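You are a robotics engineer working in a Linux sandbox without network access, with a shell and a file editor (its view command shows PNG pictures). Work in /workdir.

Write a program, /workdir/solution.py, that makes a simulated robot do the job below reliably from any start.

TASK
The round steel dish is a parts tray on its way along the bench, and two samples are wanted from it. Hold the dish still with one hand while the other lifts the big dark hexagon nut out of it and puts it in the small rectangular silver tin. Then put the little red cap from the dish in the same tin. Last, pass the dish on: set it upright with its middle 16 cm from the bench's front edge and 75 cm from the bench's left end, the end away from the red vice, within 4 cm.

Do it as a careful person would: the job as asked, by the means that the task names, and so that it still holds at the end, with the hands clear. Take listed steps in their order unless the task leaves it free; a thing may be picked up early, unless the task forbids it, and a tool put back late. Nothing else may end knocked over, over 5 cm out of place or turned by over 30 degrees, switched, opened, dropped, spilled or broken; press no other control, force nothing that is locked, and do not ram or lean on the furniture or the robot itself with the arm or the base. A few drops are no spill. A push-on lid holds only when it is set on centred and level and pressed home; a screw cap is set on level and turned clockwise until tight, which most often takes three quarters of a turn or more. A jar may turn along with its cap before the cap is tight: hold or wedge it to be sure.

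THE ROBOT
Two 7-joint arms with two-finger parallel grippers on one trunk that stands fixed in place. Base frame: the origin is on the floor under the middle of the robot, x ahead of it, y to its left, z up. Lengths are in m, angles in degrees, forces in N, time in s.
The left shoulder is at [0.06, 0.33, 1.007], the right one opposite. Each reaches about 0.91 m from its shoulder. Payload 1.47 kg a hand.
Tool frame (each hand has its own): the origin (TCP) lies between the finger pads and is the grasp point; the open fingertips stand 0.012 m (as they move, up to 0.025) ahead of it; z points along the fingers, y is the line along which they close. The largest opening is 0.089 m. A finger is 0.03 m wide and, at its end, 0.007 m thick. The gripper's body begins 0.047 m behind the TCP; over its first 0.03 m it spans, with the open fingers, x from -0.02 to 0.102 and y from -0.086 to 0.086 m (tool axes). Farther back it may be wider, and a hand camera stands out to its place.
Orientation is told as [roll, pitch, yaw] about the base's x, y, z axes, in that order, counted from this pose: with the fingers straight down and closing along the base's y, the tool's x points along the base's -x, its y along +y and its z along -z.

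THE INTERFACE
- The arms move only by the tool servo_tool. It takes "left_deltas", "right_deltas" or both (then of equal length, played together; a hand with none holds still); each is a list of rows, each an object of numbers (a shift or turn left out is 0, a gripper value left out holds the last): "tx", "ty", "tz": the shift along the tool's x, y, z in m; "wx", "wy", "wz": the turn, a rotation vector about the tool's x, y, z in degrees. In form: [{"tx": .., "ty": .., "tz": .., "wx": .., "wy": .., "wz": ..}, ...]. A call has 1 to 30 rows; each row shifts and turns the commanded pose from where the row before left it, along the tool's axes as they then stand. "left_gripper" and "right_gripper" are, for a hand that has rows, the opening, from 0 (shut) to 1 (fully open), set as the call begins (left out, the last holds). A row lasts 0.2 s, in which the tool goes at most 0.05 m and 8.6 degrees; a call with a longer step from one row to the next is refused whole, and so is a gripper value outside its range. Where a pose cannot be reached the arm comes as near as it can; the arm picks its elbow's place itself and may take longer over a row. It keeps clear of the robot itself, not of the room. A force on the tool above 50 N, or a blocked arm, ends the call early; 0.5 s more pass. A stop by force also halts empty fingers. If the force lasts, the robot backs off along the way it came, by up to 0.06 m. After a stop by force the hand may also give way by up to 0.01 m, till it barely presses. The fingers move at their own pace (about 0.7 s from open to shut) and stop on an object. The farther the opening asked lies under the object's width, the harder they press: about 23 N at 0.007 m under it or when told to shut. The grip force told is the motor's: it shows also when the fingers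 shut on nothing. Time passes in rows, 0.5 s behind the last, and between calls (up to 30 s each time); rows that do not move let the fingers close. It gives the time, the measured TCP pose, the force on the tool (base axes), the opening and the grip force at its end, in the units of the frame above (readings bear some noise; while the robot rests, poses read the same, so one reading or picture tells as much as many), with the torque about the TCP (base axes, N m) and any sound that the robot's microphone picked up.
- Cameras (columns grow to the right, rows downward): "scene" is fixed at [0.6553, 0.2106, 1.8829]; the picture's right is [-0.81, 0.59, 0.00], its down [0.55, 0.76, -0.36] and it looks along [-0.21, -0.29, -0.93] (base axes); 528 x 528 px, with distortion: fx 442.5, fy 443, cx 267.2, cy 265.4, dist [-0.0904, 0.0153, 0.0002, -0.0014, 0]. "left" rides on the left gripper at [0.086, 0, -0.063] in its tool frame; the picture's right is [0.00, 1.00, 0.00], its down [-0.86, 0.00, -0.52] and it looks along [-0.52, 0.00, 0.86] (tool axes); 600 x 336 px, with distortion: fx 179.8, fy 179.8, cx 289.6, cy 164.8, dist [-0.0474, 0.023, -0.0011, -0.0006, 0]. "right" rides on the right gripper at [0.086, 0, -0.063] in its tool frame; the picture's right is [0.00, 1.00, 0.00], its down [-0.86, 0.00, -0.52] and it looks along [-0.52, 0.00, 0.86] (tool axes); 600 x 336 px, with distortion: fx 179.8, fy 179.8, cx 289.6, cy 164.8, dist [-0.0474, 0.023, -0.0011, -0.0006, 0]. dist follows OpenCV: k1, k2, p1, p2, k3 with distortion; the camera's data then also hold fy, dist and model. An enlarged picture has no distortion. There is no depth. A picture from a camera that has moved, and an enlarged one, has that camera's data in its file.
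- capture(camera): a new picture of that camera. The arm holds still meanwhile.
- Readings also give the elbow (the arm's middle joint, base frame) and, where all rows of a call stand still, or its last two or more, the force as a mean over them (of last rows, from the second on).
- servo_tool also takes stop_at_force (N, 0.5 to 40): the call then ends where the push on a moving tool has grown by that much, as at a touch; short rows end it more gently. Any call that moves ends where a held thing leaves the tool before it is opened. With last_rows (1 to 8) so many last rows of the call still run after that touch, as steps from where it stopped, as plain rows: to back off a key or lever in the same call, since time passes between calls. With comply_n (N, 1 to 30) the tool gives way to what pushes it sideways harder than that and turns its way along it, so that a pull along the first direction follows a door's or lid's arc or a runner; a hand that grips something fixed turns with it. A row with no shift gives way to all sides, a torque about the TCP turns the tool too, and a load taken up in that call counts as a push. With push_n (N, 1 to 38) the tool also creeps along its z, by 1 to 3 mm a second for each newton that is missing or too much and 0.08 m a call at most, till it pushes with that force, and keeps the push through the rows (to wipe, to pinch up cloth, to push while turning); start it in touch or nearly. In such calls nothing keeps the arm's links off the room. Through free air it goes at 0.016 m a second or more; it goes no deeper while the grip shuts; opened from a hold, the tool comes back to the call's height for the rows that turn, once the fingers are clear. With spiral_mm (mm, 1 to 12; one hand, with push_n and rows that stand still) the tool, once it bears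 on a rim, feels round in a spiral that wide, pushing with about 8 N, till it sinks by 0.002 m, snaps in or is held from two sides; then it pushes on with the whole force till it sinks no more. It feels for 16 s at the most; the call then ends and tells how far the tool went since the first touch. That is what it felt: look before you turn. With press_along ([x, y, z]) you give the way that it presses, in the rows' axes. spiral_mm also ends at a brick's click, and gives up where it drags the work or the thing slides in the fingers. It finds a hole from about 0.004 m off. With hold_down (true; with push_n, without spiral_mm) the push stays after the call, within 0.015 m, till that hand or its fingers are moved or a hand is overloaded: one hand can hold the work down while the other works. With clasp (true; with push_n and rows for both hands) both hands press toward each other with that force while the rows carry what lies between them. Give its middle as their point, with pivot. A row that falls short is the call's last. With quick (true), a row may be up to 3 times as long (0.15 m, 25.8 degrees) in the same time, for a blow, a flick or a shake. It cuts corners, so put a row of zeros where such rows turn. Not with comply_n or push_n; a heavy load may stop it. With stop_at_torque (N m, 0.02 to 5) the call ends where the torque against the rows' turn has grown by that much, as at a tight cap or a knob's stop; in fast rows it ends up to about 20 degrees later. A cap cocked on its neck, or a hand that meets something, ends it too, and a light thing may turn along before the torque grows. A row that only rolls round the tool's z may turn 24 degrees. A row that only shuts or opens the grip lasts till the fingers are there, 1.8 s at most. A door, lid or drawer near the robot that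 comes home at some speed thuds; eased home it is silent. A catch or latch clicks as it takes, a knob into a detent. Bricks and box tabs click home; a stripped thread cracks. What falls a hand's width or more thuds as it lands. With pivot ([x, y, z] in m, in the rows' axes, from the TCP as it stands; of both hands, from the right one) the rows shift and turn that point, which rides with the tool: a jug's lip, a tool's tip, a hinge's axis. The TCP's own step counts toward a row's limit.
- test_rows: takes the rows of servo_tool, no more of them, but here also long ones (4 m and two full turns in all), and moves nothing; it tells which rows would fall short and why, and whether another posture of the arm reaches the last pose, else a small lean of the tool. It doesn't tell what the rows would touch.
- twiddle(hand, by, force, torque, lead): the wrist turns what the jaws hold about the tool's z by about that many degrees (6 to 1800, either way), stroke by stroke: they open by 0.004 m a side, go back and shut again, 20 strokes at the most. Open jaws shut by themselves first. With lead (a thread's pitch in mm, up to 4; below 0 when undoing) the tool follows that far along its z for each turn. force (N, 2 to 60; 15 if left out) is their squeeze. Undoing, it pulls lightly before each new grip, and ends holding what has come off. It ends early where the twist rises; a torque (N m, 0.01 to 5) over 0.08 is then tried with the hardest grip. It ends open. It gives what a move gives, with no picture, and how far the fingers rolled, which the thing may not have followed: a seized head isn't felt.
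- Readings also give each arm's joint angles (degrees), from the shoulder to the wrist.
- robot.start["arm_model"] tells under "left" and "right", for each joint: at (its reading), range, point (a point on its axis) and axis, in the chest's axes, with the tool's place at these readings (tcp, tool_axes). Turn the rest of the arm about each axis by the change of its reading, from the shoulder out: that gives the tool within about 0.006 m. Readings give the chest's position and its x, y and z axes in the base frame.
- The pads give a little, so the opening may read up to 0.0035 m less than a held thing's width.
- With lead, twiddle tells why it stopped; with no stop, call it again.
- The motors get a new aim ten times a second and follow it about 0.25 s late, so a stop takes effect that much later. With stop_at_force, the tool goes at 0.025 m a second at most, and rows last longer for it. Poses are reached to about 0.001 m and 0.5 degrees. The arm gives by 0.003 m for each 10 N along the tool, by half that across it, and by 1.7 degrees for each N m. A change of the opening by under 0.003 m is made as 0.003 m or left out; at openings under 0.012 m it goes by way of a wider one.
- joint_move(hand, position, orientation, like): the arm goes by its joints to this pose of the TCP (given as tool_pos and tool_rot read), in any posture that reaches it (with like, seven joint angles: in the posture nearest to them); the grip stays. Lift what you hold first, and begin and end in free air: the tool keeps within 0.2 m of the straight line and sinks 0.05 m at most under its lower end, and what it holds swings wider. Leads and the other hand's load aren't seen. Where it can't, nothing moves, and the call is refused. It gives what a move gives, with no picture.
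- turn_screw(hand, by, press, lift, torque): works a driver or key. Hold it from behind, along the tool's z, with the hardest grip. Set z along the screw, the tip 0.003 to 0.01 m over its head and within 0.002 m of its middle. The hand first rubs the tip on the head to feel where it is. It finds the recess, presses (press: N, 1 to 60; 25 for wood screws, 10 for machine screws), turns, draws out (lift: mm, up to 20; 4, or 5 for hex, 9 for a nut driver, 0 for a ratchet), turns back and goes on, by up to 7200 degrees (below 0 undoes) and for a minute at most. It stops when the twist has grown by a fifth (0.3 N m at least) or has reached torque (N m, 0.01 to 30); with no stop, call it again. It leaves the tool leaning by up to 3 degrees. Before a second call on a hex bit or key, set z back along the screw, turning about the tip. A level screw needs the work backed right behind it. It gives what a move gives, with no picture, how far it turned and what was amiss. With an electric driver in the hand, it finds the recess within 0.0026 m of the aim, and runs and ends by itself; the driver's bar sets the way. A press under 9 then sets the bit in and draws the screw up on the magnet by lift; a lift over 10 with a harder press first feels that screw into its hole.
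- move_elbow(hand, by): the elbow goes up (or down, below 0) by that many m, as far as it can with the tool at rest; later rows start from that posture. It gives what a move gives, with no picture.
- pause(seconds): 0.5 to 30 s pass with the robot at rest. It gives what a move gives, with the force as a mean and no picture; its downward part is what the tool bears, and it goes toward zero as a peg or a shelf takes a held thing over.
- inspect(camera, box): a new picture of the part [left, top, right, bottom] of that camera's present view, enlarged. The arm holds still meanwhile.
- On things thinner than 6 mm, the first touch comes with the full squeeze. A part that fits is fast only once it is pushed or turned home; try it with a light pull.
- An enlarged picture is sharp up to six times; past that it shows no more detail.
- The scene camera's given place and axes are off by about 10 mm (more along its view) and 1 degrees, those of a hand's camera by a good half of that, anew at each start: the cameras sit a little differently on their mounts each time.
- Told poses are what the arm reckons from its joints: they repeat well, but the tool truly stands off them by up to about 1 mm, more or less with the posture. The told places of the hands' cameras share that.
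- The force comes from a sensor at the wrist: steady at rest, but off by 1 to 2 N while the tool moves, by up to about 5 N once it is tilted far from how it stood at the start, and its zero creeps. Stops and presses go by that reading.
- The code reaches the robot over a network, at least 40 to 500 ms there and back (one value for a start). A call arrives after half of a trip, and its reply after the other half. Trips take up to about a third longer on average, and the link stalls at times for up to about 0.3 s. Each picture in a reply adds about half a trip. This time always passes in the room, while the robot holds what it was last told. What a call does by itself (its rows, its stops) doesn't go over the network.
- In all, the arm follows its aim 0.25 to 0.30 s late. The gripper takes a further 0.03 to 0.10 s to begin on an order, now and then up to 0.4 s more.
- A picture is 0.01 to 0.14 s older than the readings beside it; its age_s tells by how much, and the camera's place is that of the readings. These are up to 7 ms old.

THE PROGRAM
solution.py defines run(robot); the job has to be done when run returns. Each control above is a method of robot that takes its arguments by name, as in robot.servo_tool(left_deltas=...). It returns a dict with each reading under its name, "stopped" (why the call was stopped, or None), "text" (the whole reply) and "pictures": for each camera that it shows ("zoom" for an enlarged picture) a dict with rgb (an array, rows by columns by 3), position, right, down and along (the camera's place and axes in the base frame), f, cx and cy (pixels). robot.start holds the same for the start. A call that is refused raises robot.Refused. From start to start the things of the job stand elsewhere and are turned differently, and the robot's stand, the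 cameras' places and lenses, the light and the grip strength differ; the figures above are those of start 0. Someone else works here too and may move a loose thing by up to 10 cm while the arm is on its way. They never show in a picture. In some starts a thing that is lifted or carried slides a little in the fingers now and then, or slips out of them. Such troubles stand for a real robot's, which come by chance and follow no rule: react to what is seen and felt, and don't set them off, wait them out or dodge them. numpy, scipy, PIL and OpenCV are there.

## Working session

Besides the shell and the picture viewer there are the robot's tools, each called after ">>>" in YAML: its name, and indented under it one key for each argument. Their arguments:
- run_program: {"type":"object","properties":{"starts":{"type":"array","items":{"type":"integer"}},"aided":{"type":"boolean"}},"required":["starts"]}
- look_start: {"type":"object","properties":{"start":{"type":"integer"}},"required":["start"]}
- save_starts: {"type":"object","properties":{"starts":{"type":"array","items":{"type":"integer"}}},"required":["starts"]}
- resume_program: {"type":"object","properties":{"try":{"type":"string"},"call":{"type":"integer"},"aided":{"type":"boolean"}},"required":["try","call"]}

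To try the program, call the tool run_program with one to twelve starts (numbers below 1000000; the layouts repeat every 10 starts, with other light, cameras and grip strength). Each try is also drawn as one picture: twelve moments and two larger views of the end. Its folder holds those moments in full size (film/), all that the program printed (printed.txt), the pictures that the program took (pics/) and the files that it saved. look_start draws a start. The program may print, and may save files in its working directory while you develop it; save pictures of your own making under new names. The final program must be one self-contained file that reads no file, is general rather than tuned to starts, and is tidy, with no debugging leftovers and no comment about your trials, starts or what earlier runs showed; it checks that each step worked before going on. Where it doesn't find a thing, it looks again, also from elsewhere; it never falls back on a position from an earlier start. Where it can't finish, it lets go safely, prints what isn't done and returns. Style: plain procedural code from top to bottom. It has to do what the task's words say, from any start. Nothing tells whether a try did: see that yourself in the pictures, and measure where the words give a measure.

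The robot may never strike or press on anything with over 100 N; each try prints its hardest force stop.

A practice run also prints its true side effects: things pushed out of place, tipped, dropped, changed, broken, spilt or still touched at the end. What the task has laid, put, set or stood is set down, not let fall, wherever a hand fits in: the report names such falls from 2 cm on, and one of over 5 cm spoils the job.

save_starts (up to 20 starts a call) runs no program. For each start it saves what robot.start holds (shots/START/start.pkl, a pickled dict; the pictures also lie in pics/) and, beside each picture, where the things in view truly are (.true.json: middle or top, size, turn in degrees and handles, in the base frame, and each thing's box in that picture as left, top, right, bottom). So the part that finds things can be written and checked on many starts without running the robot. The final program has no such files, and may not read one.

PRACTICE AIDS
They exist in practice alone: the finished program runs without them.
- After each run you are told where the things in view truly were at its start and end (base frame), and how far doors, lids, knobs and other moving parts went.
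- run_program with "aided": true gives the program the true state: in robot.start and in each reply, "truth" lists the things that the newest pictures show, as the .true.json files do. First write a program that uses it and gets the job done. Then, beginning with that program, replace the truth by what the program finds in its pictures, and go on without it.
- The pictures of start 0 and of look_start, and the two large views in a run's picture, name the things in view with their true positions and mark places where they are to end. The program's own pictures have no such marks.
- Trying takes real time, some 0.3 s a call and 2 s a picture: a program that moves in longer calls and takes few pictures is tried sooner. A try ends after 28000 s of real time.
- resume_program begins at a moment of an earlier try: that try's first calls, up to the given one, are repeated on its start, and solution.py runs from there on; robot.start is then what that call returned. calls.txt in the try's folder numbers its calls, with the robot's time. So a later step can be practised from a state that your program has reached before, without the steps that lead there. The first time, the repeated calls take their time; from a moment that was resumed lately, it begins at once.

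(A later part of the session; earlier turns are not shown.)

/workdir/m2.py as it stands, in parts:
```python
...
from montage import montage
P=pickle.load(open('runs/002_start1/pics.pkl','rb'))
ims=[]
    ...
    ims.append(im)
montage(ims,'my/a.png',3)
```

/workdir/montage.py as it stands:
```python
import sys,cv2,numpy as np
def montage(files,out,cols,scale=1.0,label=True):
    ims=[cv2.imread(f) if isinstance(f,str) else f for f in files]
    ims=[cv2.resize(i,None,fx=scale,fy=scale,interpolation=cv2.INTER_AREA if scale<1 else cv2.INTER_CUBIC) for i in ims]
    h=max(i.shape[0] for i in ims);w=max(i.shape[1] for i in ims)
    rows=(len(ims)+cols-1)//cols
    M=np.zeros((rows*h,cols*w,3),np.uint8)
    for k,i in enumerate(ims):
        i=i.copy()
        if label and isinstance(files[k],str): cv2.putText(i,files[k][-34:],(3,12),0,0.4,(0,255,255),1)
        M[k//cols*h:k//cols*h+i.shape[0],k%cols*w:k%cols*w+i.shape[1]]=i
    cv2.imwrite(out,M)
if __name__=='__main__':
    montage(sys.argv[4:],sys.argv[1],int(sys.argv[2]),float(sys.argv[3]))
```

```bash
cd /workdir; cat > lib1.py <<'E'
import pickle, time
import numpy as np, cv2
from scipy.spatial.transform import Rotation as Rot
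R0=np.diag([-1.,1,-1]);UP=np.array([0,0,1.])
SH={'left':np.array([0.06,0.33,1.007]),'right':np.array([0.06,-0.33,1.007])}
S={};TR={}
def note(r):
    for k,v in r.items():
        if k not in('pictures',): S[k]=v
    for t in r.get('truth',[]):TR[t['name']]=t
    return r
def att(az,lean=0,tip=0): return Rot.from_euler('ZXY',[az+180,tip,lean],degrees=True).as_matrix()@R0
def pose(h): return np.array(S[h+'_tool_pos'],float), Rot.from_euler('xyz',S[h+'_tool_rot'],degrees=True).as_matrix()@R0
def wrap(a):return (a+180)%360-180
def heading(h,p):return np.degrees(np.arctan2(p[1]-SH[h][1],p[0]-SH[h][0]))
def ang(h,p,R):
    a,t,l=Rot.from_matrix(R@R0).as_euler('ZXY',degrees=True);hd=heading(h,p)
    return np.array([hd+wrap(a-180-hd),l,t])
def move(robot,step=0.04,turn=8,grip={},rest=0,**kw):
    G={h:kw.pop(h) for h in SH if h in kw};n=1;L={}
    for h,(p,R) in G.items():
        p0,Ra=pose(h);a0=ang(h,p0,Ra);a1=ang(h,p,R);L[h]=(p0,np.asarray(p),a0,a1)
        n=max(n,int(np.ceil(np.linalg.norm(p-p0)/step)),int(np.ceil(1.2*np.linalg.norm(a1-a0)/turn)))
    n=min(n,30);a={}
    for h,(p0,p1,a0,a1) in L.items():
        rows=[]
        for i in range(n):
            Ra=att(*(a0+(a1-a0)*i/n));Rb=att(*(a0+(a1-a0)*(i+1)/n))
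            rows.append(dict(zip('tx ty tz wx wy wz'.split(),map(float,[*(Ra.T@(p1-p0)/n),*Rot.from_matrix(Ra.T@Rb).as_rotvec(degrees=True)]))))
        a[h+'_deltas']=rows+[dict(tx=0.)]*rest
        if h in grip:a[h+'_gripper']=float(np.clip(grip[h]/0.089,0,1))
    r=note(robot.servo_tool(**a,**kw))
    for h,(p,R) in G.items():
        q,Rq=pose(h)
        print('move',h,np.round(p,3),'err',np.round((q-p)*1000,1),round(np.degrees(Rot.from_matrix(Rq.T@R).magnitude()),1),'FL',S['left_wrist_force'],S['left_wrist_torque'],'FR',S['right_wrist_force'],'w',S[h+'_width'],S[h+'_gripper_force'],r['stopped'],'t',S['time'],{k:v for k,v in r.items() if not k.startswith(('left_','right_','chest','tru','pic','text','time','stopped')) and 'allow' not in k})
    return r
PICS=[]
def snap(robot,c,tag='',box=None):
    r=robot.capture(camera=c) if box is None else robot.inspect(camera=c,box=[int(b) for b in box])
    note(r)
    p=dict(list(r['pictures'].values())[0]);p['tag']=tag;p['cam']=c;p['S']={k:v for k,v in S.items() if k!='arm_model'};p['TR']=dict(TR)
    PICS.append(p);pickle.dump(PICS,open('pics.pkl','wb'))
    return p
def proj(p,X):
    d=np.asarray(X)-p['position'];z=d@p['along']
    return np.array([p['cx']+p['f']*(d@p['right'])/z,p['cy']+p['f']*(d@p['down'])/z])
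def zoom(robot,p,X,r,tag=''):
    u=proj(p,X);k=r*p['f']/((X-p['position'])@p['along']);h,w=p['rgb'].shape[:2]
    return snap(robot,p['cam'],tag,[max(0,u[0]-k),max(0,u[1]-k),min(w,u[0]+k),min(h,u[1]+k)])
def T(n):return np.array(TR[{'dish':'steel parts dish','nut':'head nut','cap':'dust cap','tin':'small rocker cover'}[n]]['centre'])
def show():print('   TRUE',[(n[:8],t['centre'],t['yaw'],t['tilt']) for n,t in TR.items() if n in('steel parts dish','head nut','dust cap','small rocker cover')])
E
cat lib1.py > solution.py; cat >> solution.py <<'E'
def pinch(D,b):
    R=att(b-90,0,22)
    u=np.array([np.cos(np.radians(b)),np.sin(np.radians(b)),0])
    return D+u*0.0705+[0,0,0.012]-R[:,2]*0.012,R
def run(robot):
    note(robot.start)
    for (x,y,z),az,lean,tip in [((0.54,0.27,1.10),150,-10,0),((0.58,0.30,1.08),85,15,-20),((0.56,0.28,1.15),0,35,0),((0.58,0.25,1.07),-50,5,10)]:
        move(robot,left=(np.array([x,y,z]),att(-az,lean,-tip)),right=(np.array([x,-y,z]),att(az,lean,tip)),grip=dict(left=0.03,right=0.03),rest=1)
        snap(robot,'left','cal');snap(robot,'right','cal')
    move(robot,left=(np.array([0.52,0.68,1.13]),att(70,45)));snap(robot,'left','end')
    D=T('dish');R=att(30,27)
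    move(robot,right=(D+[-0.07,-0.04,0.12],R));p=snap(robot,'right','dish');zoom(robot,p,T('dish'),0.085,'dishz');show()
    D=T('dish');q,Q=pinch(D,90)
    move(robot,left=(q-Q[:,2]*0.06,Q),right=(D+[-0.07,-0.14,0.12],R));snap(robot,'left','hover');show()
    D=T('dish');q,Q=pinch(D,90)
    move(robot,left=(q-Q[:,2]*0.04,Q))
    move(robot,left=(q,Q),step=0.01,stop_at_force=6)
    move(robot,left=(q,Q),grip=dict(left=0),rest=3);snap(robot,'left','pinched');show()
    for n,w,hh in(('nut',0.044,0.02),('cap',0.032,0.013)):
        R=att(30,27);off=R@[-0.005,0,0.0245]*[1,1,0]+UP*(R@[-0.015,0,0.0245])[2]-UP*0.003
        g=T(n)-UP*hh/2-off
        move(robot,right=(g+UP*0.06,R),grip=dict(right=w));p=snap(robot,'right','over'+n);zoom(robot,p,T(n),0.035,'z'+n);show()
        g=T(n)-UP*hh/2-off
        move(robot,right=(g,R),step=0.01,stop_at_force=6)
        p=snap(robot,'scene');zoom(robot,p,T('dish')+UP*0.04,0.12)
        move(robot,right=(g,R),grip=dict(right=0),rest=3);snap(robot,'right','grip');show()
        for dz in(0.002,0.004,0.006,0.009,0.014,0.042):move(robot,right=(g+UP*dz,R),step=0.01)
        snap(robot,'right','lifted');show()
        t=T('tin');R2=att(heading('right',t),27);off2=R2@R.T@off
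        g=t-UP*0.018-off2
        move(robot,right=(g+UP*0.054,R2),step=0.03);snap(robot,'right','overtin');show()
        t=T('tin');g=t-UP*0.018-off2+(0.02 if n=='nut' else -0.022)*np.array([-np.sin(np.radians(TR['small rocker cover']['yaw'])),np.cos(np.radians(TR['small rocker cover']['yaw'])),0])
        move(robot,right=(g+UP*0.05,R2))
        move(robot,right=(g-UP*0.005,R2),step=0.004,stop_at_force=3);snap(robot,'right','down');show()
        move(robot,right=pose('right'),grip=dict(right=w-0.006),rest=2)
        move(robot,right=(g+UP*0.07,R2),step=0.02);p=snap(robot,'right','done');zoom(robot,p,T('tin'),0.07,'donez');show()
    q,Q=pose('left')
    move(robot,left=(q+UP*0.015,Q),step=0.004);snap(robot,'left','lift');show();p=snap(robot,'scene');zoom(robot,p,T('dish'),0.12)
    move(robot,left=(q+[0,0.24,0.015],Q),step=0.02);snap(robot,'left','carried');show()
    move(robot,left=(q+[0,0.24,0],Q),step=0.004)
    move(robot,left=pose('left'),grip=dict(left=0.03),rest=2)
    move(robot,left=(q+[0,0.24,0]-Q[:,2]*0.08,Q),step=0.02);snap(robot,'left','final');show()
E
```

```text
(no output)
```

>>> run_program:
  starts: [1]
  aided: true

```text
start 1: the program ran to its end; ended at 99 s after 81 calls; force stops 0; side effects: none; picture: runs/005_start1/film.png
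truly, at the start (base frame, m): steel parts dish middle [0.68, -0.1, 0.951], turned -90.0 degrees; head nut middle [0.688, -0.112, 0.954], turned -90.0 degrees; small rocker cover middle [0.609, -0.501, 0.95], turned 114.0 degrees; dust cap middle [0.655, -0.08, 0.951], turned -90.0 degrees; workbench front edge top [0.645, -0.05, 0.93], turned -90.0 degrees
truly, at the end (base frame, m): steel parts dish middle [0.68, 0.142, 0.951], turned -90.0 degrees; head nut middle [0.589, -0.51, 0.944], turned -142.0 degrees; small rocker cover middle [0.606, -0.502, 0.95], turned 114.0 degrees; dust cap middle [0.627, -0.493, 0.941], turned -136.0 degrees; workbench front edge top [0.645, -0.05, 0.93], turned -90.0 degrees; wire brush middle [0.821, 0.24, 0.948], turned -87.0 degrees; inlet valve middle [0.875, -0.53, 1.024], turned -90.0 degrees; exhaust valve middle [0.875, -0.62, 1.024], turned -90.0 degrees; timber batten middle [0.985, -0.575, 0.967], turned -90.0 degrees; rubber mallet middle [0.845, -0.1, 0.959], turned -86.0 degrees; fuel injector middle [0.901, -0.805, 0.945], turned -90.0 degrees
truly, parts that move: spanner drawer slides from 0 (shut) to 340 (open) mm: 0 at the start, 0 to 0 on the way, 0 at the end; lamp switch turns from -12 (shut) to 12 (open) degrees: 12 at the start, 12 to 12 on the way, 12 at the end
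992], -137.0, 1)]
move right [ 0.619 -0.492  1.014] err [-0.6  0.4 -0.2] 0.5 FL [0.2, 0.3, 0.5] [0.13, 0.04, -0.01] FR [-2.0, -0.9, -0.8] w 0.0147 24.7 None t 80.5 {}
move right [ 0.619 -0.492  0.959] err [ 1.  -0.2  7.1] 0.2 FL [0.3, 0.0, 0.1] [0.11, 0.02, 0.0] FR [-2.1, -0.6, 0.1] w 0.0147 24.4 stopped in row 14 (right hand): the force on the tool changed by as much as was asked; the commanded pose now lies on the row's line, as far along as the tool got t 84.1 {}
   TRUE [('steel pa', [0.68, -0.099, 0.952], -90.0, 2), ('head nut', [0.592, -0.508, 0.944], -137.0, 0), ('small ro', [0.605, -0.503, 0.95], 114.0, 0), ('dust cap', [0.626, -0.494, 0.941], -137.0, 2)]
move right [ 0.62  -0.492  0.966] err [-0.1 -0.2  0. ] 0.0 FL [0.4, 0.0, 0.2] [0.13, 0.04, -0.01] FR [-2.7, -1.1, -0.8] w 0.0255 0.1 None t 86.0 {}
move right [ 0.619 -0.492  1.034] err [-0.6 -0.2 -0.1] 0.4 FL [0.6, -0.2, 0.1] [0.13, 0.05, -0.02] FR [-2.3, -0.8, -1.2] w 0.0259 0.0 None t 87.6 {}
   TRUE [('steel pa', [0.68, -0.099, 0.952], -90.0, 2), ('head nut', [0.589, -0.51, 0.944], -142.0, 0), ('small ro', [0.606, -0.502, 0.95], 114.0, 0), ('dust cap', [0.627, -0.493, 0.941], -136.0, 0)]
move left [ 0.68  -0.026  0.99 ] err [-1.   0.4 -0.5] 0.2 FL [0.3, -0.4, -3.2] [0.26, 0.05, -0.02] FR [-2.4, -1.0, -0.8] w 0.0059 25.0 None t 89.7 {}
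   TRUE [('steel pa', [0.679, -0.098, 0.967], -90.0, 1), ('head nut', [0.589, -0.51, 0.944], -142.0, 0), ('small ro', [0.606, -0.502, 0.95], 114.0, 0), ('dust cap', [0.627, -0.493, 0.941], -136.0, 0)]
move left [0.68  0.214 0.99 ] err [ 0.3 -1.   0.2] 0.1 FL [0.7, -0.6, -3.2] [0.27, 0.09, -0.03] FR [-2.1, -1.0, -0.9] w 0.0059 24.7 None t 93.7 {}
   TRUE [('steel pa', [0.68, 0.141, 0.967], -90.0, 2), ('head nut', [0.589, -0.51, 0.944], -142.0, 0), ('small ro', [0.606, -0.502, 0.95], 114.0, 0), ('dust cap', [0.627, -0.493, 0.941], -136.0, 0)]
move left [0.68  0.214 0.974] err [0.4 1.2 0. ] 0.0 FL [0.5, 0.1, -2.5] [0.18, 0.06, -0.03] FR [-2.1, -0.8, -0.8] w 0.0059 24.7 None t 95.6 {}
move left [0.68  0.216 0.974] err [-0.1 -0.1  0. ] 0.0 FL [0.3, -0.6, -0.4] [0.06, 0.03, -0.01] FR [-2.2, -1.0, -0.8] w 0.0301 0.0 None t 97.2 {}
move left [0.68  0.244 1.049] err [-0.1 -0.2 -1. ] 0.2 FL [0.3, 0.4, -0.5] [-0.08, 0.04, -0.01] FR [-2.2, -0.9, -0.9] w 0.0301 0.0 None t 98.8 {}
   TRUE [('steel pa', [0.68, 0.142, 0.951], -90.0, 0), ('head nut', [0.589, -0.51, 0.944], -142.0, 0), ('small ro', [0.606, -0.502, 0.95], 114.0, 0), ('dust cap', [0.627, -0.493, 0.941], -136.0, 0)]
```

```bash
cd /workdir; sed -n 1,50p runs/005_start1/printed.txt | sed 's/stopped in row.*got/STOP/; s/ {}//; s/ None//; s/move //; s/  */ /g' | tr -d "',[]()" | cut -c1-170; cat > mp.py <<'E'
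import sys,pickle,cv2,glob
from montage import montage
P=pickle.load(open(glob.glob('runs/'+sys.argv[1]+'*')[0]+'/pics.pkl','rb'))
ims=[]
for i,p in enumerate(P):
    if len(sys.argv)>4 and str(i) not in sys.argv[4:] and p['tag'] not in sys.argv[4:]:continue
    im=p['rgb'][...,::-1].copy()
    if im.shape[0]>340: im=cv2.resize(im,None,fx=336/im.shape[0],fy=336/im.shape[0],interpolation=cv2.INTER_AREA)
    cv2.putText(im,f"{i} {p['cam']} {p['tag']}",(3,20),0,0.7,(0,255,255),2);ims.append(im)
montage(ims,'my/a.png',int(sys.argv[2]),float(sys.argv[3]))
E
python3 mp.py 005 5 0.6
```

```text
left 0.54 0.27 1.1  err  0.5 -0.1 -0.1 0.2 FL -0.2 -0.3 -0.2 0.05 -0.03 0.01 FR -0.8 -0.2 -0.3 w 0.0297 0.0 t 2.8
right  0.54 -0.27 1.1  err  0.2 -0.1 -0.1 0.2 FL -0.2 -0.3 -0.2 0.05 -0.03 0.01 FR -0.8 -0.2 -0.3 w 0.0301 0.0 t 2.8
left 0.58 0.3 1.08 err 0.2 0.1 0.5 0.3 FL -0.3 -0.4 -0.3 0.03 -0.02 0.0 FR 1.6 0.1 1.0 w 0.0297 0.2 t 6.5
right  0.58 -0.3 1.08 err  0.3 -0.1 0.  0.4 FL -0.3 -0.4 -0.3 0.03 -0.02 0.0 FR 1.6 0.1 1.0 w 0.0301 0.1 t 6.5
left 0.56 0.28 1.15 err 0.4 0. 0.4 0.3 FL 0.3 -0.2 -0.9 0.01 -0.05 0.02 FR -2.4 -0.9 -0.8 w 0.0297 0.0 t 10.8
right  0.56 -0.28 1.15 err -0.7 -1.1 0.7 0.4 FL 0.3 -0.2 -0.9 0.01 -0.05 0.02 FR -2.4 -0.9 -0.8 w 0.0301 0.0 t 10.8
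left 0.58 0.25 1.07 err  0.3 -0.7 -1.  0.3 FL -0.1 -0.4 -0.5 0.07 -0.02 0.0 FR 0.0 0.0 0.0 w 0.0297 0.1 t 14.0
right  0.58 -0.25 1.07 err  0.3 1.5 -1.2 0.3 FL -0.1 -0.4 -0.5 0.07 -0.02 0.0 FR 0.0 0.0 0.0 w 0.0301 0.0 t 14.0
left 0.52 0.68 1.13 err 0.3 0.4 0.9 0.2 FL -0.8 -0.3 -0.2 0.06 -0.09 -0.07 FR -0.1 -0.2 0.1 w 0.0297 0.1 t 17.7
right  0.61 -0.14 1.071 err  0.3 -0.4 0.  0.3 FL -0.8 -0.3 -0.3 0.06 -0.09 -0.07 FR -1.0 -0.8 -0.5 w 0.0301 0.2 t 21.3
 TRUE steel pa 0.68 -0.1 0.951 -90.0 0 head nut 0.688 -0.112 0.954 -90.0 0 small ro 0.609 -0.501 0.95 114.0 0 dust cap 0.655 -0.08 0.951 -90.0 0
left  0.68 -0.003 1.03  err  0.4 0.1 -2.7 0.1 FL 0.2 -0.2 0.0 0.02 0.04 -0.01 FR -1.0 -0.8 -0.2 w 0.0297 0.0 t 26.4
right  0.61 -0.24 1.071 err -0.5 -0.4 1.  0.2 FL 0.2 -0.2 0.0 0.02 0.04 -0.01 FR -1.0 -0.8 -0.2 w 0.0301 0.0 t 26.4
 TRUE steel pa 0.68 -0.1 0.951 -90.0 0 head nut 0.688 -0.112 0.954 -90.0 0 small ro 0.609 -0.501 0.95 114.0 0 dust cap 0.655 -0.08 0.951 -90.0 0
left  0.68 -0.01 1.011 err -0.2 0.2 -0.2 0.2 FL 0.3 -0.2 -0.8 -0.01 0.05 -0.01 FR -1.2 -0.6 -0.3 w 0.0297 0.0 t 27.8
left  0.68 -0.025 0.974 err 0.9 0.3 0.8 0.1 FL 0.4 -0.2 -0.2 0.02 0.05 -0.01 FR -1.1 -0.8 -0.3 w 0.0297 0.1 t 30.2
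left  0.68 -0.025 0.974 err  0.2 -0.9 0.4 0.5 FL 0.6 -0.7 1.3 0.08 0.06 -0.02 FR -0.9 -0.9 -0.2 w 0.0059 24.9 t 31.8
 TRUE steel pa 0.68 -0.099 0.952 -90.0 2 head nut 0.688 -0.111 0.955 -90.0 2 small ro 0.609 -0.501 0.95 114.0 0 dust cap 0.655 -0.079 0.951 -90.0 2
right  0.682 -0.114 1.037 err -0.2 0.3 -0.  0.3 FL 0.5 -0.9 1.7 0.05 0.05 -0.01 FR -1.0 -0.9 -0.4 w 0.0441 0.0 t 33.7
 TRUE steel pa 0.68 -0.099 0.952 -90.0 2 head nut 0.688 -0.111 0.955 -90.0 2 small ro 0.609 -0.501 0.95 114.0 0 dust cap 0.655 -0.079 0.951 -90.0 2
right  0.682 -0.114 0.977 err  0.3 -0.5 0.2 0.2 FL 0.6 -0.2 1.8 0.05 0.06 -0.02 FR -1.0 -0.8 -0.3 w 0.0441 0.0 t 37.5
right  0.682 -0.114 0.977 err -0.1 -0.5 0.1 0.2 FL 0.5 -0.4 1.8 0.09 0.06 -0.01 FR -1.4 -0.4 -0.5 w 0.0301 24.5 t 39.6
 TRUE steel pa 0.68 -0.099 0.952 -90.0 2 head nut 0.688 -0.111 0.955 -91.0 2 small ro 0.609 -0.501 0.95 114.0 0 dust cap 0.655 -0.079 0.951 -90.0 2
right  0.682 -0.114 0.979 err  0.6 0.5 -0.5 0.2 FL 0.5 0.1 1.8 0.03 0.08 -0.03 FR -1.0 -0.7 -1.0 w 0.0301 24.9 t 40.8
right  0.682 -0.114 0.981 err  0.4 -0.7 0.9 0.3 FL 0.4 -0.1 1.6 0.05 0.04 -0.02 FR -1.3 -0.6 -1.3 w 0.0301 24.7 t 41.8
right  0.682 -0.114 0.983 err -1. 0.1 -0.4 0.2 FL 0.5 0.1 1.6 0.05 0.08 -0.03 FR -1.1 -0.8 -1.2 w 0.0301 25.0 t 42.7
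right  0.682 -0.114 0.986 err 0.6 0.5 0.2 0.2 FL 0.4 0.2 1.6 0.04 0.06 -0.02 FR -1.1 -0.9 -1.3 w 0.0301 24.9 t 43.6
right  0.682 -0.114 0.991 err -0.1 -1. 0.7 0.3 FL 0.4 0.2 1.7 0.06 0.07 -0.02 FR -1.0 -0.8 -1.0 w 0.0301 24.9 t 44.7
right  0.682 -0.114 1.019 err -0.3 0.2 -0.4 0.2 FL 0.4 0.1 1.6 0.04 0.05 -0.02 FR -1.3 -0.6 -1.4 w 0.0301 25.1 t 46.0
 TRUE steel pa 0.68 -0.099 0.952 -90.0 2 head nut 0.688 -0.11 0.997 -91.0 2 small ro 0.609 -0.501 0.95 114.0 0 dust cap 0.655 -0.079 0.951 -90.0 2
right  0.603 -0.499 1.018 err  1.8 -0.3 0.4 0.1 FL 0.4 0.5 1.9 0.08 0.05 -0.02 FR -2.0 -0.8 -1.8 w 0.0301 24.7 t 49.8
 TRUE steel pa 0.68 -0.099 0.952 -90.0 2 head nut 0.611 -0.501 0.997 -138.0 2 small ro 0.609 -0.501 0.95 114.0 0 dust cap 0.655 -0.079 0.951 -90.0 2
right  0.584 -0.507 1.014 err  0.3 0.6 -0.4 0.2 FL 0.4 0.4 1.7 0.07 0.05 -0.01 FR -1.8 -1.0 -1.7 w 0.0301 25.0 t 51.2
right  0.584 -0.507 0.959 err  1. 0.6 13.1 0.2 FL 1.0 -0.6 0.4 0.09 0.03 0.0 FR -2.0 -0.6 -1.7 w 0.0301 25.0 STOP t 54.5
 TRUE steel pa 0.68 -0.099 0.952 -90.0 2 head nut 0.592 -0.508 0.95 -138.0 2 small ro 0.605 -0.503 0.95 114.0 0 dust cap 0.655 -0.079 0.951 -90.0 2
right  0.585 -0.507 0.972 err -1. -0.1 0.3 0.0 FL 0.6 -0.2 0.2 0.08 0.03 0.0 FR -2.0 -0.8 -0.5 w 0.0374 0.0 t 56.2
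right  0.584 -0.507 1.034 err -0.1 0.1 -0.1 0.2 FL 0.5 -0.4 0.0 0.09 0.03 0.0 FR -2.0 -0.9 -1.1 w 0.0374 0.1 t 57.8
 TRUE steel pa 0.68 -0.099 0.952 -90.0 2 head nut 0.592 -0.508 0.944 -137.0 0 small ro 0.605 -0.503 0.95 114.0 0 dust cap 0.655 -0.079 0.951 -90.0 2
right  0.649 -0.082 1.036 err  1.3 -0.4 1.4 0.3 FL 0.5 -0.7 -0.1 0.08 0.05 -0.01 FR -1.4 -0.8 -0.3 w 0.0315 0.1 t 62.0
 TRUE steel pa 0.68 -0.099 0.952 -90.0 2 head nut 0.592 -0.508 0.944 -137.0 0 small ro 0.605 -0.503 0.95 114.0 0 dust cap 0.655 -0.079 0.951 -90.0 2
right  0.649 -0.082 0.976 err  0.3 -0.1 0.3 0.3 FL 0.5 -0.1 0.2 0.13 0.05 -0.01 FR -1.2 -0.7 -0.1 w 0.0315 0.1 t 66.6
right  0.649 -0.082 0.976 err  0.3 -0.1 0.4 0.5 FL 0.2 -0.1 0.1 0.14 0.01 0.0 FR -1.2 -1.1 0.3 w 0.0147 24.6 t 68.7
 TRUE steel pa 0.68 -0.099 0.952 -90.0 2 head nut 0.592 -0.508 0.944 -137.0 0 small ro 0.605 -0.503 0.95 114.0 0 dust cap 0.655 -0.079 0.951 -90.0 2
right  0.649 -0.082 0.978 err -0.5 0.4 -0.5 0.3 FL 0.4 0.1 0.1 0.1 0.03 -0.01 FR -1.4 -0.7 -0.5 w 0.0147 24.8 t 70.0
right  0.649 -0.082 0.98  err 0.3 0.1 0.7 0.3 FL 0.5 -0.1 -0.1 0.12 0.03 -0.01 FR -1.3 -0.8 -0.3 w 0.0147 25.0 t 71.0
right  0.649 -0.082 0.982 err -0.1 -0.9 -0.  0.3 FL 0.4 0.2 0.1 0.11 0.03 -0.01 FR -1.1 -0.7 -0.4 w 0.0147 24.5 t 71.9
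right  0.649 -0.082 0.985 err 0.5 0. 0.1 0.3 FL 0.4 0.1 0.0 0.1 0.04 -0.01 FR -1.6 -0.8 -0.3 w 0.0147 24.9 t 72.9
right  0.649 -0.082 0.99  err -0.6 0.4 0.3 0.3 FL 0.6 -0.2 -0.1 0.13 0.03 -0.01 FR -1.4 -0.6 -0.7 w 0.0147 24.7 t 73.9
right  0.649 -0.082 1.018 err  0.3 0.3 -0.4 0.5 FL 0.5 -0.2 0.0 0.13 0.03 -0.01 FR -1.1 -0.7 -0.6 w 0.0147 25.2 t 75.2
 TRUE steel pa 0.68 -0.099 0.952 -90.0 2 head nut 0.592 -0.508 0.944 -137.0 0 small ro 0.605 -0.503 0.95 114.0 0 dust cap 0.655 -0.079 0.993 -90.0 2
```

View /workdir/my/a.png

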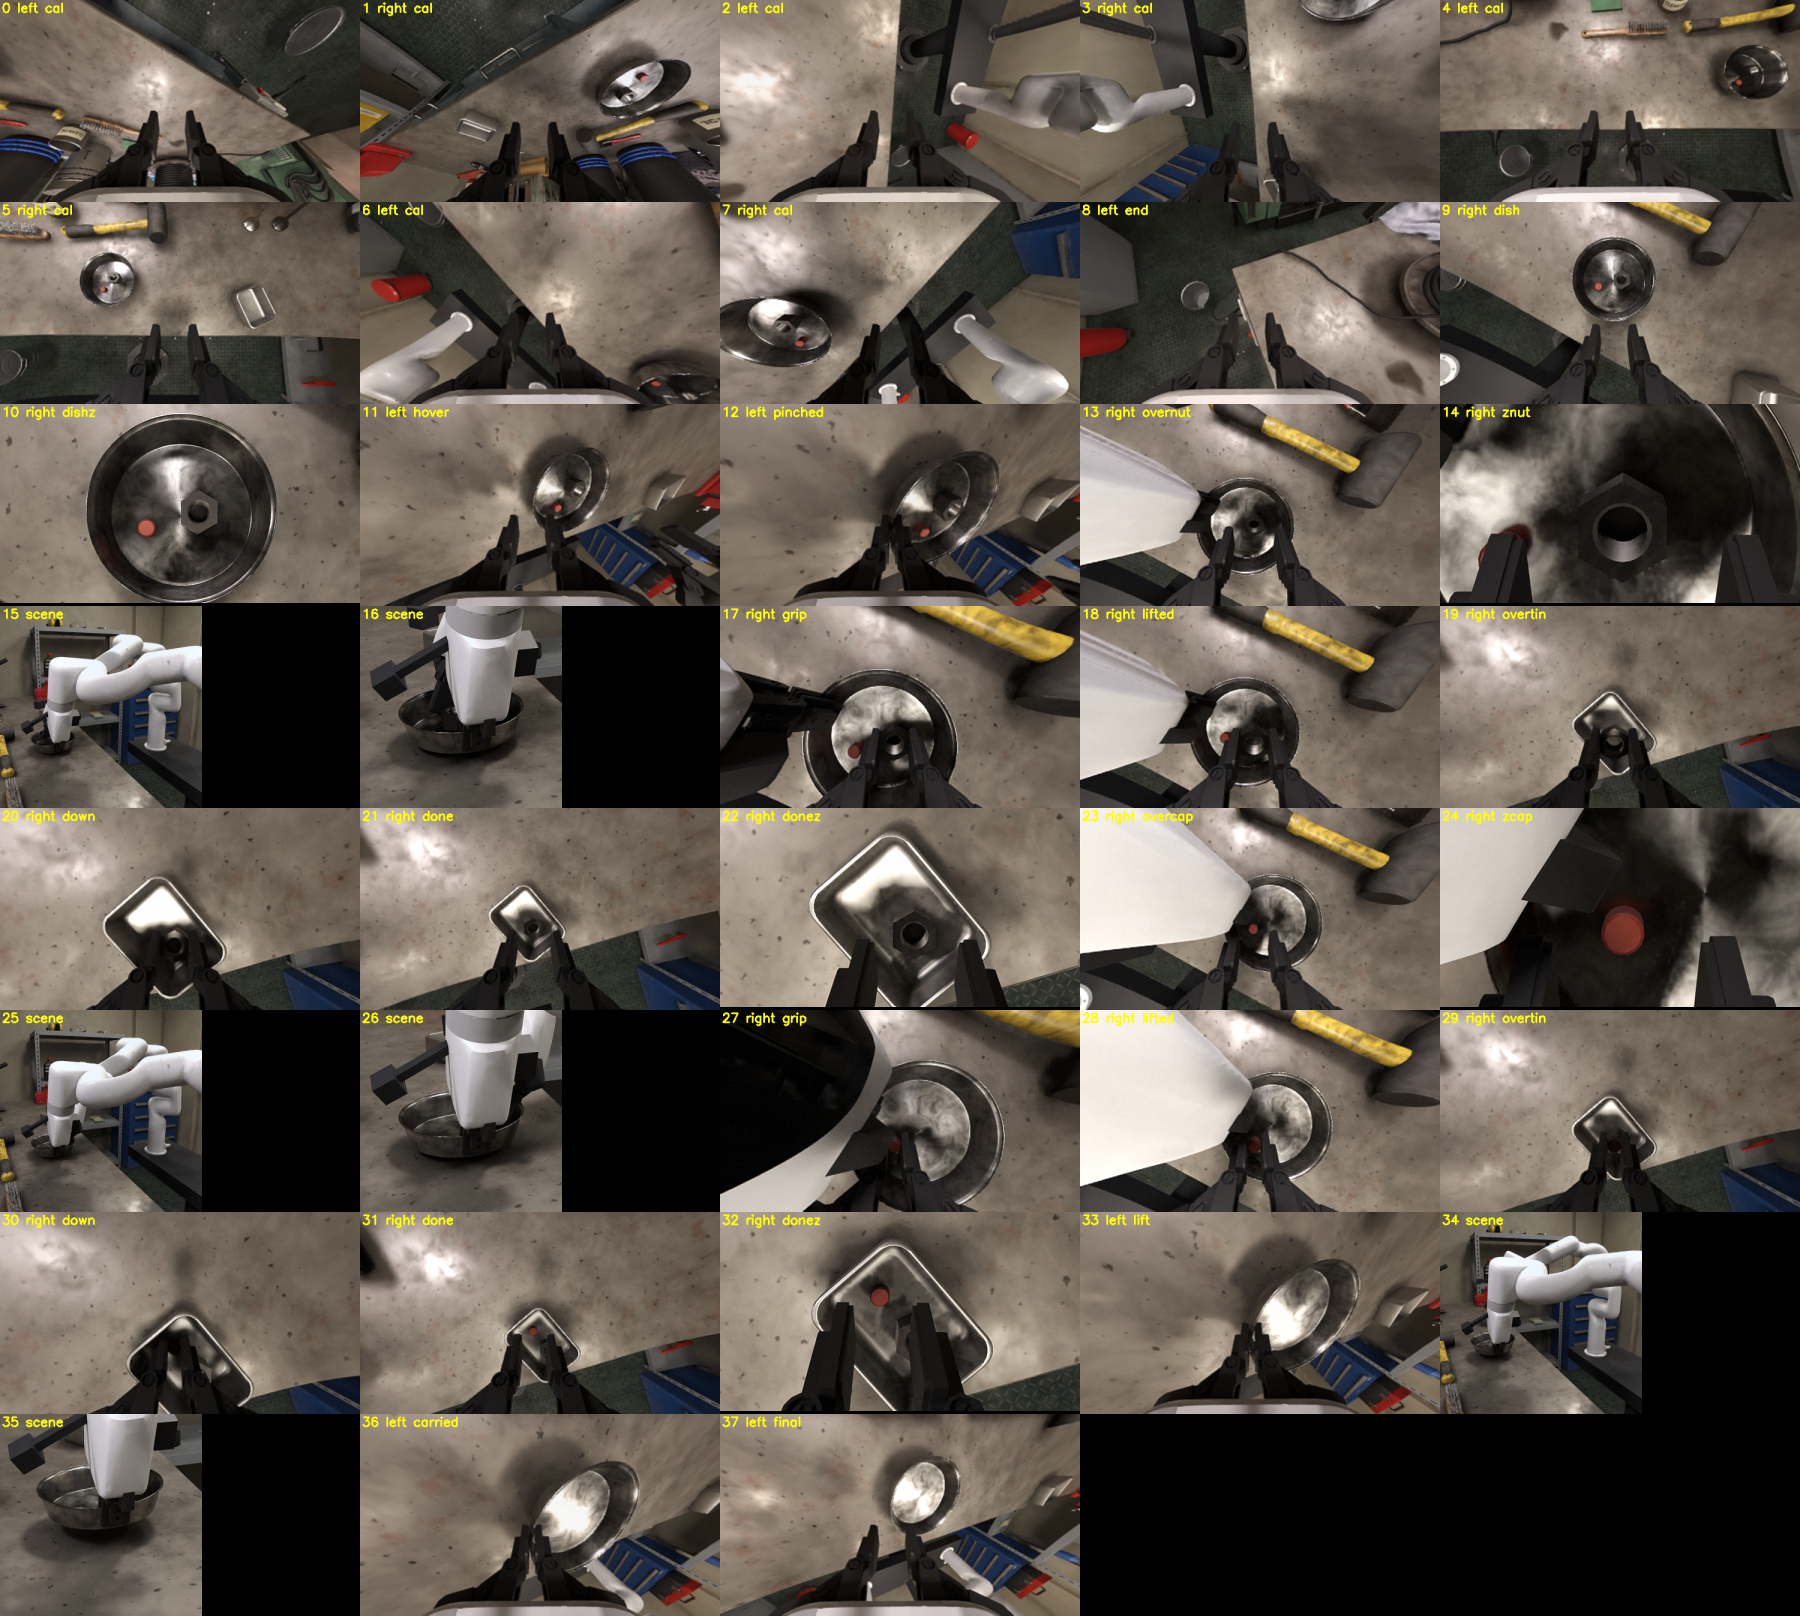

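```bash
cd /workdir; cat lib1.py | sed 's/^        print(.move.*/        if np.linalg.norm(q-p)>0.004 or r["stopped"]:print("move",h,np.round(p,3),np.round((q-p)*1000,1),r["stopped"])/' > solution.py; cat >> solution.py <<'E'
CAM=np.array([0.086,0,-0.063]);SIGHT=np.array([-0.309,0,0.951])
def lp(t,d,az,lean,tip=0):
    R=att(az,lean,tip);return t-R@(SIGHT*d+CAM),R
def pinch(D,b):
    R=att(b-90,0,20)
    u=np.array([np.cos(np.radians(b)),np.sin(np.radians(b)),0])
    return D+u*0.0705+[0,0,0.012]-R[:,2]*0.012,R
def run(robot):
    note(robot.start)
    E=TR['workbench front edge']['top'][0]-0.125
    for y in(0.24,0.34):
        move(robot,left=(np.array([0.54,y,1.17]),att(0,31)),right=(np.array([0.54,-y,1.17]),att(0,31)),grip=dict(left=0.03,right=0.03),rest=1)
        snap(robot,'left','ov');snap(robot,'right','ov')
    for az,lean in((-110,15),(-20,2),(10,50),(110,15)):
        move(robot,left=lp(np.array([E+0.13,0.32,0.93]),0.25,-az,lean),right=lp(np.array([E+0.13,-0.3,0.93]),0.25,az,lean),rest=1)
        snap(robot,'left','cal');snap(robot,'right','cal')
    move(robot,left=(np.array([E+0.05,0.68,1.13]),att(70,45)),right=lp(T('tin')+UP*0.02,0.2,heading('right',T('tin')),27),rest=1);snap(robot,'left','end')
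    p=snap(robot,'right','tin');zoom(robot,p,T('tin'),0.085,'tinz')
    move(robot,right=lp(T('dish')+UP*0.02,0.2,30,27),rest=1);p=snap(robot,'right','dish');zoom(robot,p,T('dish'),0.085,'dishz');zoom(robot,p,T('nut'),0.035,'nutz')
    D=T('dish');q,Q=pinch(D,90)
    move(robot,left=(q-Q[:,2]*0.05,Q),right=(D+[-0.07,-0.14,0.12],att(30,27)),rest=1);snap(robot,'left','hover')
    D=T('dish');q,Q=pinch(D,90)
    move(robot,left=(q-Q[:,2]*0.04,Q))
    move(robot,left=(q,Q),step=0.01,stop_at_force=6)
    move(robot,left=pose('left'),grip=dict(left=0),rest=3);snap(robot,'left','pinched');print(S['left_wrist_force'],S['left_width'],TR['steel parts dish']['tilt'])
    for n,w,hh in(('nut',0.044,0.02),('cap',0.032,0.013)):
        R=att(30,20);off=R@[-0.005,0,0.0245]*[1,1,0]+UP*(R@[-0.015,0,0.0245])[2]-UP*0.003
        g=T(n)-UP*hh/2-off
        move(robot,right=(g+UP*0.05,R),grip=dict(right=w),rest=1);p=snap(robot,'right','over'+n);zoom(robot,p,T(n),0.035,'z'+n)
        g=T(n)-UP*hh/2-off
        move(robot,right=(g,R),step=0.01,stop_at_force=6)
        move(robot,right=(g,R),grip=dict(right=0),rest=3)
        move(robot,right=(g+UP*0.042,R),step=0.01)
        t=T('tin');R2=att(heading('right',t),20);off2=R2@R.T@off
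        g=t-UP*0.016-off2
        move(robot,right=(g+UP*0.054,R2),step=0.03,rest=1);snap(robot,'right','overtin')
        ax=np.array([-np.sin(np.radians(TR['small rocker cover']['yaw'])),np.cos(np.radians(TR['small rocker cover']['yaw'])),0]);ax*=np.sign(ax@R2[:,0])
        t=T('tin');g=t-UP*0.016-off2+(0.018 if n=='nut' else -0.018)*ax
        move(robot,right=(g+UP*0.05,R2))
        move(robot,right=(g,R2),step=0.004,stop_at_force=4)
        move(robot,right=pose('right'),grip=dict(right=w-0.008),rest=2)
        move(robot,right=(g+UP*0.07,R2),step=0.02)
        move(robot,right=lp(T('tin')+UP*0.02,0.2,heading('right',T('tin')),27),rest=1);p=snap(robot,'right','done');zoom(robot,p,T('tin'),0.07,'donez')
    q,Q=pose('left')
    move(robot,left=(q+UP*0.012,Q),step=0.004)
    move(robot,left=(q+[0,0.24,0.012],Q),step=0.02);snap(robot,'left','carried')
    move(robot,left=(q+[0,0.24,0],Q),step=0.004)
    move(robot,left=pose('left'),grip=dict(left=0.03),rest=2)
    move(robot,left=(q+[0,0.24,0]-Q[:,2]*0.08,Q),step=0.02)
E
```

```text
(no output)
```

>>> run_program:
  starts: [0,2,4,6,7,8]
  aided: true

```text
start 0: the program ran to its end; ended at 119 s after 68 calls; force stops 0; side effects: none; picture: runs/006_start0/film.png
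truly, at the start (base frame, m): steel parts dish middle [0.68, 0.0, 0.951], turned -90.0 degrees; head nut middle [0.688, -0.012, 0.954], turned -90.0 degrees; small rocker cover middle [0.582, -0.343, 0.95], turned 116.0 degrees; dust cap middle [0.655, 0.02, 0.951], turned -90.0 degrees; workbench front edge top [0.645, 0.05, 0.93], turned -90.0 degrees
truly, at the end (base frame, m): steel parts dish middle [0.68, 0.241, 0.951], turned -91.0 degrees; head nut middle [0.601, -0.33, 0.944], turned -129.0 degrees; small rocker cover middle [0.582, -0.342, 0.95], turned 116.0 degrees; dust cap middle [0.654, 0.264, 0.951], turned -88.0 degrees; workbench front edge top [0.645, 0.05, 0.93], turned -90.0 degrees; wire brush middle [0.821, 0.34, 0.948], turned -87.0 degrees; oil pot middle [0.93, 0.19, 0.96], turned -90.0 degrees; spanner drawer middle [0.672, -0.285, 0.8], slid to 0.0 (shut 0.0, open 0.34); inlet valve middle [0.875, -0.43, 1.024], turned -90.0 degrees; exhaust valve middle [0.875, -0.52, 1.024], turned -90.0 degrees; rubber mallet middle [0.845, 0.0, 0.959], turned -86.0 degrees
truly, parts that move: spanner drawer slides from 0 (shut) to 340 (open) mm: 0 at the start, 0 to 0 on the way, 0 at the end; gauge plunger slides from 0 (shut) to 10 (open) mm: 2 at the start, 2 to 2 on the way, 2 at the end; socket drawer slides from 0 (shut) to 340 (open) mm: 0 at the start, 0 to 0 on the way, 0 at the end
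move left [0.668 0.27  1.097] [-7.5  4.2  5.1] None
move right [ 0.668 -0.25   1.097] [-10.2  -6.4   4.9] None
move left [0.668 0.37  1.097] [-5.1 -0.4 -2.7] None
[0.5, -2.1, 0.6] 0.006 0
move right [0.652 0.019 1.018] [-0.5  2.1 -1.8] stopped in row 5 (right hand): the held thing left the tool; the commanded pose is now the measured one
move left [0.679 0.342 1.05 ] [-1.1 -0.5 -4.1] None

start 2: the program ran to its end; ended at 104 s after 68 calls; force stops 0; side effects: none; picture: runs/006_start2/film.png
truly, at the start (base frame, m): steel parts dish middle [0.58, -0.1, 0.951], turned -90.0 degrees; head nut middle [0.588, -0.112, 0.954], turned -90.0 degrees; small rocker cover middle [0.51, -0.399, 0.95], turned -94.0 degrees; dust cap middle [0.555, -0.08, 0.951], turned -90.0 degrees; workbench front edge top [0.545, -0.05, 0.93], turned -90.0 degrees; wire brush middle [0.721, 0.24, 0.948], turned -87.0 degrees
truly, at the end (base frame, m): steel parts dish middle [0.58, 0.142, 0.951], turned -90.0 degrees; head nut middle [0.527, -0.4, 0.944], turned -129.0 degrees; small rocker cover middle [0.51, -0.399, 0.95], turned -94.0 degrees; dust cap middle [0.491, -0.397, 0.941], turned -127.0 degrees; workbench front edge top [0.545, -0.05, 0.93], turned -90.0 degrees; wire brush middle [0.721, 0.24, 0.948], turned -87.0 degrees; oil pot middle [0.83, 0.09, 0.96], turned -90.0 degrees; inlet valve middle [0.775, -0.53, 1.024], turned -90.0 degrees; rubber mallet middle [0.745, -0.1, 0.959], turned -86.0 degrees; exhaust valve middle [0.775, -0.62, 1.024], turned -90.0 degrees
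truly, parts that move: spanner drawer slides from 0 (shut) to 340 (open) mm: 0 at the start, 0 to 0 on the way, 0 at the end; gauge plunger slides from 0 (shut) to 10 (open) mm: 2 at the start, 2 to 2 on the way, 2 at the end; lamp switch turns from -12 (shut) to 12 (open) degrees: 12 at the start, 12 to 12 on the way, 12 at the end; reel drum turns from 0 (shut) to 360 (open) degrees: -0 at the start, -0 to -0 on the way, -0 at the end
[0.0, -2.3, 1.9] 0.0061 0
move right [ 0.552 -0.08   1.018] [-2.   3.6 -2.5] None

start 4: the program ran to its end; ended at 98 s after 68 calls; force stops 0; side effects: none; picture: runs/006_start4/film.png
truly, at the start (base frame, m): steel parts dish middle [0.68, -0.05, 0.951], turned -90.0 degrees; head nut middle [0.688, -0.062, 0.954], turned -90.0 degrees; small rocker cover middle [0.73, -0.514, 0.95], turned 25.0 degrees; dust cap middle [0.655, -0.03, 0.951], turned -90.0 degrees; workbench front edge top [0.645, 0.0, 0.93], turned -90.0 degrees
truly, at the end (base frame, m): steel parts dish middle [0.68, 0.193, 0.951], turned -90.0 degrees; head nut middle [0.736, -0.538, 0.944], turned -132.0 degrees; small rocker cover middle [0.73, -0.516, 0.95], turned 25.0 degrees; dust cap middle [0.722, -0.498, 0.941], turned -134.0 degrees; workbench front edge top [0.645, 0.0, 0.93], turned -90.0 degrees; wire brush middle [0.821, 0.29, 0.948], turned -87.0 degrees; inlet valve middle [0.875, -0.48, 1.024], turned -90.0 degrees; exhaust valve middle [0.875, -0.57, 1.024], turned -90.0 degrees; scouring pad middle [0.93, 0.35, 0.935]; oil pot middle [0.93, 0.14, 0.96], turned -90.0 degrees; timber batten middle [0.985, -0.525, 0.967], turned -90.0 degrees; fuel injector middle [0.902, -0.755, 0.945], turned -90.0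 degrees; piston middle [1.08, 0.21, 1.005], turned -80.0 degrees; dial gauge middle [1.08, 0.365, 0.988], turned -90.0 degrees; rubber mallet middle [0.845, -0.05, 0.959], turned -86.0 degrees; cylinder head middle [1.09, -0.525, 1.067], turned -90.0 degrees
truly, parts that move: spanner drawer slides from 0 (shut) to 340 (open) mm: 0 at the start, 0 to 0 on the way, 0 at the end; lamp switch turns from -12 (shut) to 12 (open) degrees: 12 at the start, 12 to 12 on the way, 12 at the end; gauge plunger slides from 0 (shut) to 10 (open) mm: 2 at the start, 2 to 2 on the way, 2 at the end
move left [0.668 0.27  1.097] [-7.   4.3  3.4] None
move right [ 0.668 -0.25   1.097] [-9.6 -6.1  3.2] None
move left [0.668 0.37  1.097] [-5.6 -0.  -2.3] None
[0.3, -2.3, 1.7] 0.0061 0
move right [ 0.652 -0.029  1.018] [-2.6  3.4 -4. ] None

start 6: the program ran to its end; ended at 91 s after 68 calls; force stops 0; side effects: none; picture: runs/006_start6/film.png
truly, at the start (base frame, m): steel parts dish middle [0.58, 0.0, 0.951], turned -90.0 degrees; head nut middle [0.588, -0.012, 0.954], turned -90.0 degrees; small rocker cover middle [0.642, -0.324, 0.95], turned 0.0 degrees; dust cap middle [0.555, 0.02, 0.951], turned -90.0 degrees; workbench front edge top [0.545, 0.05, 0.93], turned -90.0 degrees
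truly, at the end (base frame, m): steel parts dish middle [0.58, 0.242, 0.951], turned -89.0 degrees; head nut middle [0.643, -0.297, 0.944], turned -120.0 degrees; small rocker cover middle [0.642, -0.321, 0.95], turned 0.0 degrees; dust cap middle [0.643, -0.338, 0.941], turned -118.0 degrees; workbench front edge top [0.545, 0.05, 0.93], turned -90.0 degrees; wire brush middle [0.721, 0.34, 0.948], turned -87.0 degrees; inlet valve middle [0.775, -0.43, 1.024], turned -90.0 degrees; scouring pad middle [0.83, 0.4, 0.935]; exhaust valve middle [0.775, -0.52, 1.024], turned -90.0 degrees; oil pot middle [0.83, 0.19, 0.96], turned -90.0 degrees; rubber mallet middle [0.745, 0.0, 0.959], turned -86.0 degrees; timber batten middle [0.885, -0.475, 0.967], turned -90.0 degrees; piston middle [0.98, 0.26, 1.005], turned -80.0 degrees; gauge plunger middle [0.98, 0.395, 0.949], slid to 0.002 (shut 0.0, open 0.01); dial gauge middle [0.98, 0.415, 0.988], turned -90.0 degrees; paint brush middle [0.86, -0.04, 0.937], turned -90.0 degrees
truly, parts that move: spanner drawer slides from 0 (shut) to 340 (open) mm: 0 at the start, 0 to 0 on the way, 0 at the end; gauge plunger slides from 0 (shut) to 10 (open) mm: 2 at the start, 2 to 2 on the way, 2 at the end
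[0.6, -3.0, 0.2] 0.006 0
move right [0.552 0.02  1.018] [-2.5  3.3 -3.9] None

start 7: the program ran to its end; ended at 109 s after 68 calls; force stops 0; side effects: none; picture: runs/006_start7/film.png
truly, at the start (base frame, m): steel parts dish middle [0.68, -0.05, 0.951], turned -90.0 degrees; head nut middle [0.688, -0.062, 0.954], turned -90.0 degrees; small rocker cover middle [0.619, -0.413, 0.95], turned -160.0 degrees; dust cap middle [0.655, -0.03, 0.951], turned -90.0 degrees; workbench front edge top [0.645, 0.0, 0.93], turned -90.0 degrees
truly, at the end (base frame, m): steel parts dish middle [0.68, 0.192, 0.951], turned -89.0 degrees; head nut middle [0.627, -0.437, 0.944], turned -127.0 degrees; small rocker cover middle [0.62, -0.416, 0.95], turned -160.0 degrees; dust cap middle [0.614, -0.4, 0.941], turned -127.0 degrees; workbench front edge top [0.645, 0.0, 0.93], turned -90.0 degrees; wire brush middle [0.821, 0.29, 0.948], turned -87.0 degrees; oil pot middle [0.93, 0.14, 0.96], turned -90.0 degrees; inlet valve middle [0.875, -0.48, 1.024], turned -90.0 degrees; exhaust valve middle [0.875, -0.57, 1.024], turned -90.0 degrees; piston middle [1.08, 0.21, 1.005], turned -80.0 degrees; rubber mallet middle [0.845, -0.05, 0.959], turned -86.0 degrees
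truly, parts that move: spanner drawer slides from 0 (shut) to 340 (open) mm: 0 at the start, 0 to 0 on the way, 0 at the end; lamp switch turns from -12 (shut) to 12 (open) degrees: 12 at the start, 12 to 12 on the way, 12 at the end; gauge plunger slides from 0 (shut) to 10 (open) mm: 2 at the start, 2 to 2 on the way, 2 at the end
move left [0.668 0.27  1.097] [-6.9  3.9  3.8] None
move right [ 0.668 -0.25   1.097] [-8.8 -7.   4.7] None
move left [0.668 0.37  1.097] [-5.  -0.3 -0.7] None
[-0.7, -2.4, 1.2] 0.0061 0

start 8: the program ran to its end; ended at 116 s after 68 calls; force stops 0; side effects: none; picture: runs/006_start8/film.png
truly, at the start (base frame, m): steel parts dish middle [0.58, -0.05, 0.951], turned -90.0 degrees; head nut middle [0.588, -0.062, 0.954], turned -90.0 degrees; small rocker cover middle [0.589, -0.459, 0.95], turned 153.0 degrees; dust cap middle [0.555, -0.03, 0.951], turned -90.0 degrees; workbench front edge top [0.545, 0.0, 0.93], turned -90.0 degrees
truly, at the end (base frame, m): steel parts dish middle [0.581, 0.192, 0.951], turned -89.0 degrees; head nut middle [0.599, -0.44, 0.944], turned -134.0 degrees; small rocker cover middle [0.59, -0.456, 0.95], turned 153.0 degrees; dust cap middle [0.581, -0.474, 0.941], turned -132.0 degrees; workbench front edge top [0.545, 0.0, 0.93], turned -90.0 degrees; wire brush middle [0.721, 0.29, 0.948], turned -87.0 degrees; inlet valve middle [0.775, -0.48, 1.024], turned -90.0 degrees; scouring pad middle [0.83, 0.35, 0.935]; exhaust valve middle [0.775, -0.57, 1.024], turned -90.0 degrees; oil pot middle [0.83, 0.14, 0.96], turned -90.0 degrees; timber batten middle [0.885, -0.525, 0.967], turned -90.0 degrees; rubber mallet middle [0.745, -0.05, 0.959], turned -86.0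 degrees; piston middle [0.98, 0.21, 1.005], turned -80.0 degrees; fuel injector middle [0.801, -0.755, 0.945], turned -90.0 degrees
truly, parts that move: spanner drawer slides from 0 (shut) to 340 (open) mm: 0 at the start, 0 to 0 on the way, 0 at the end; gauge plunger slides from 0 (shut) to 10 (open) mm: 2 at the start, 2 to 2 on the way, 2 at the end; lamp switch turns from -12 (shut) to 12 (open) degrees: 12 at the start, 12 to 12 on the way, 12 at the end
[-0.7, -2.3, 1.6] 0.006 0
move right [ 0.594 -0.442  0.965] [0.3 1.  3.7] stopped in row 13 (right hand): the force on the tool changed by as much as was asked; the commanded pose now lies on the row's line, as far along as the tool got
move right [ 0.578 -0.471  0.965] [-0.1  0.5  5.3] stopped in row 13 (right hand): the force on the tool changed by as much as was asked; the commanded pose now lies on the row's line, as far along as the tool got
```

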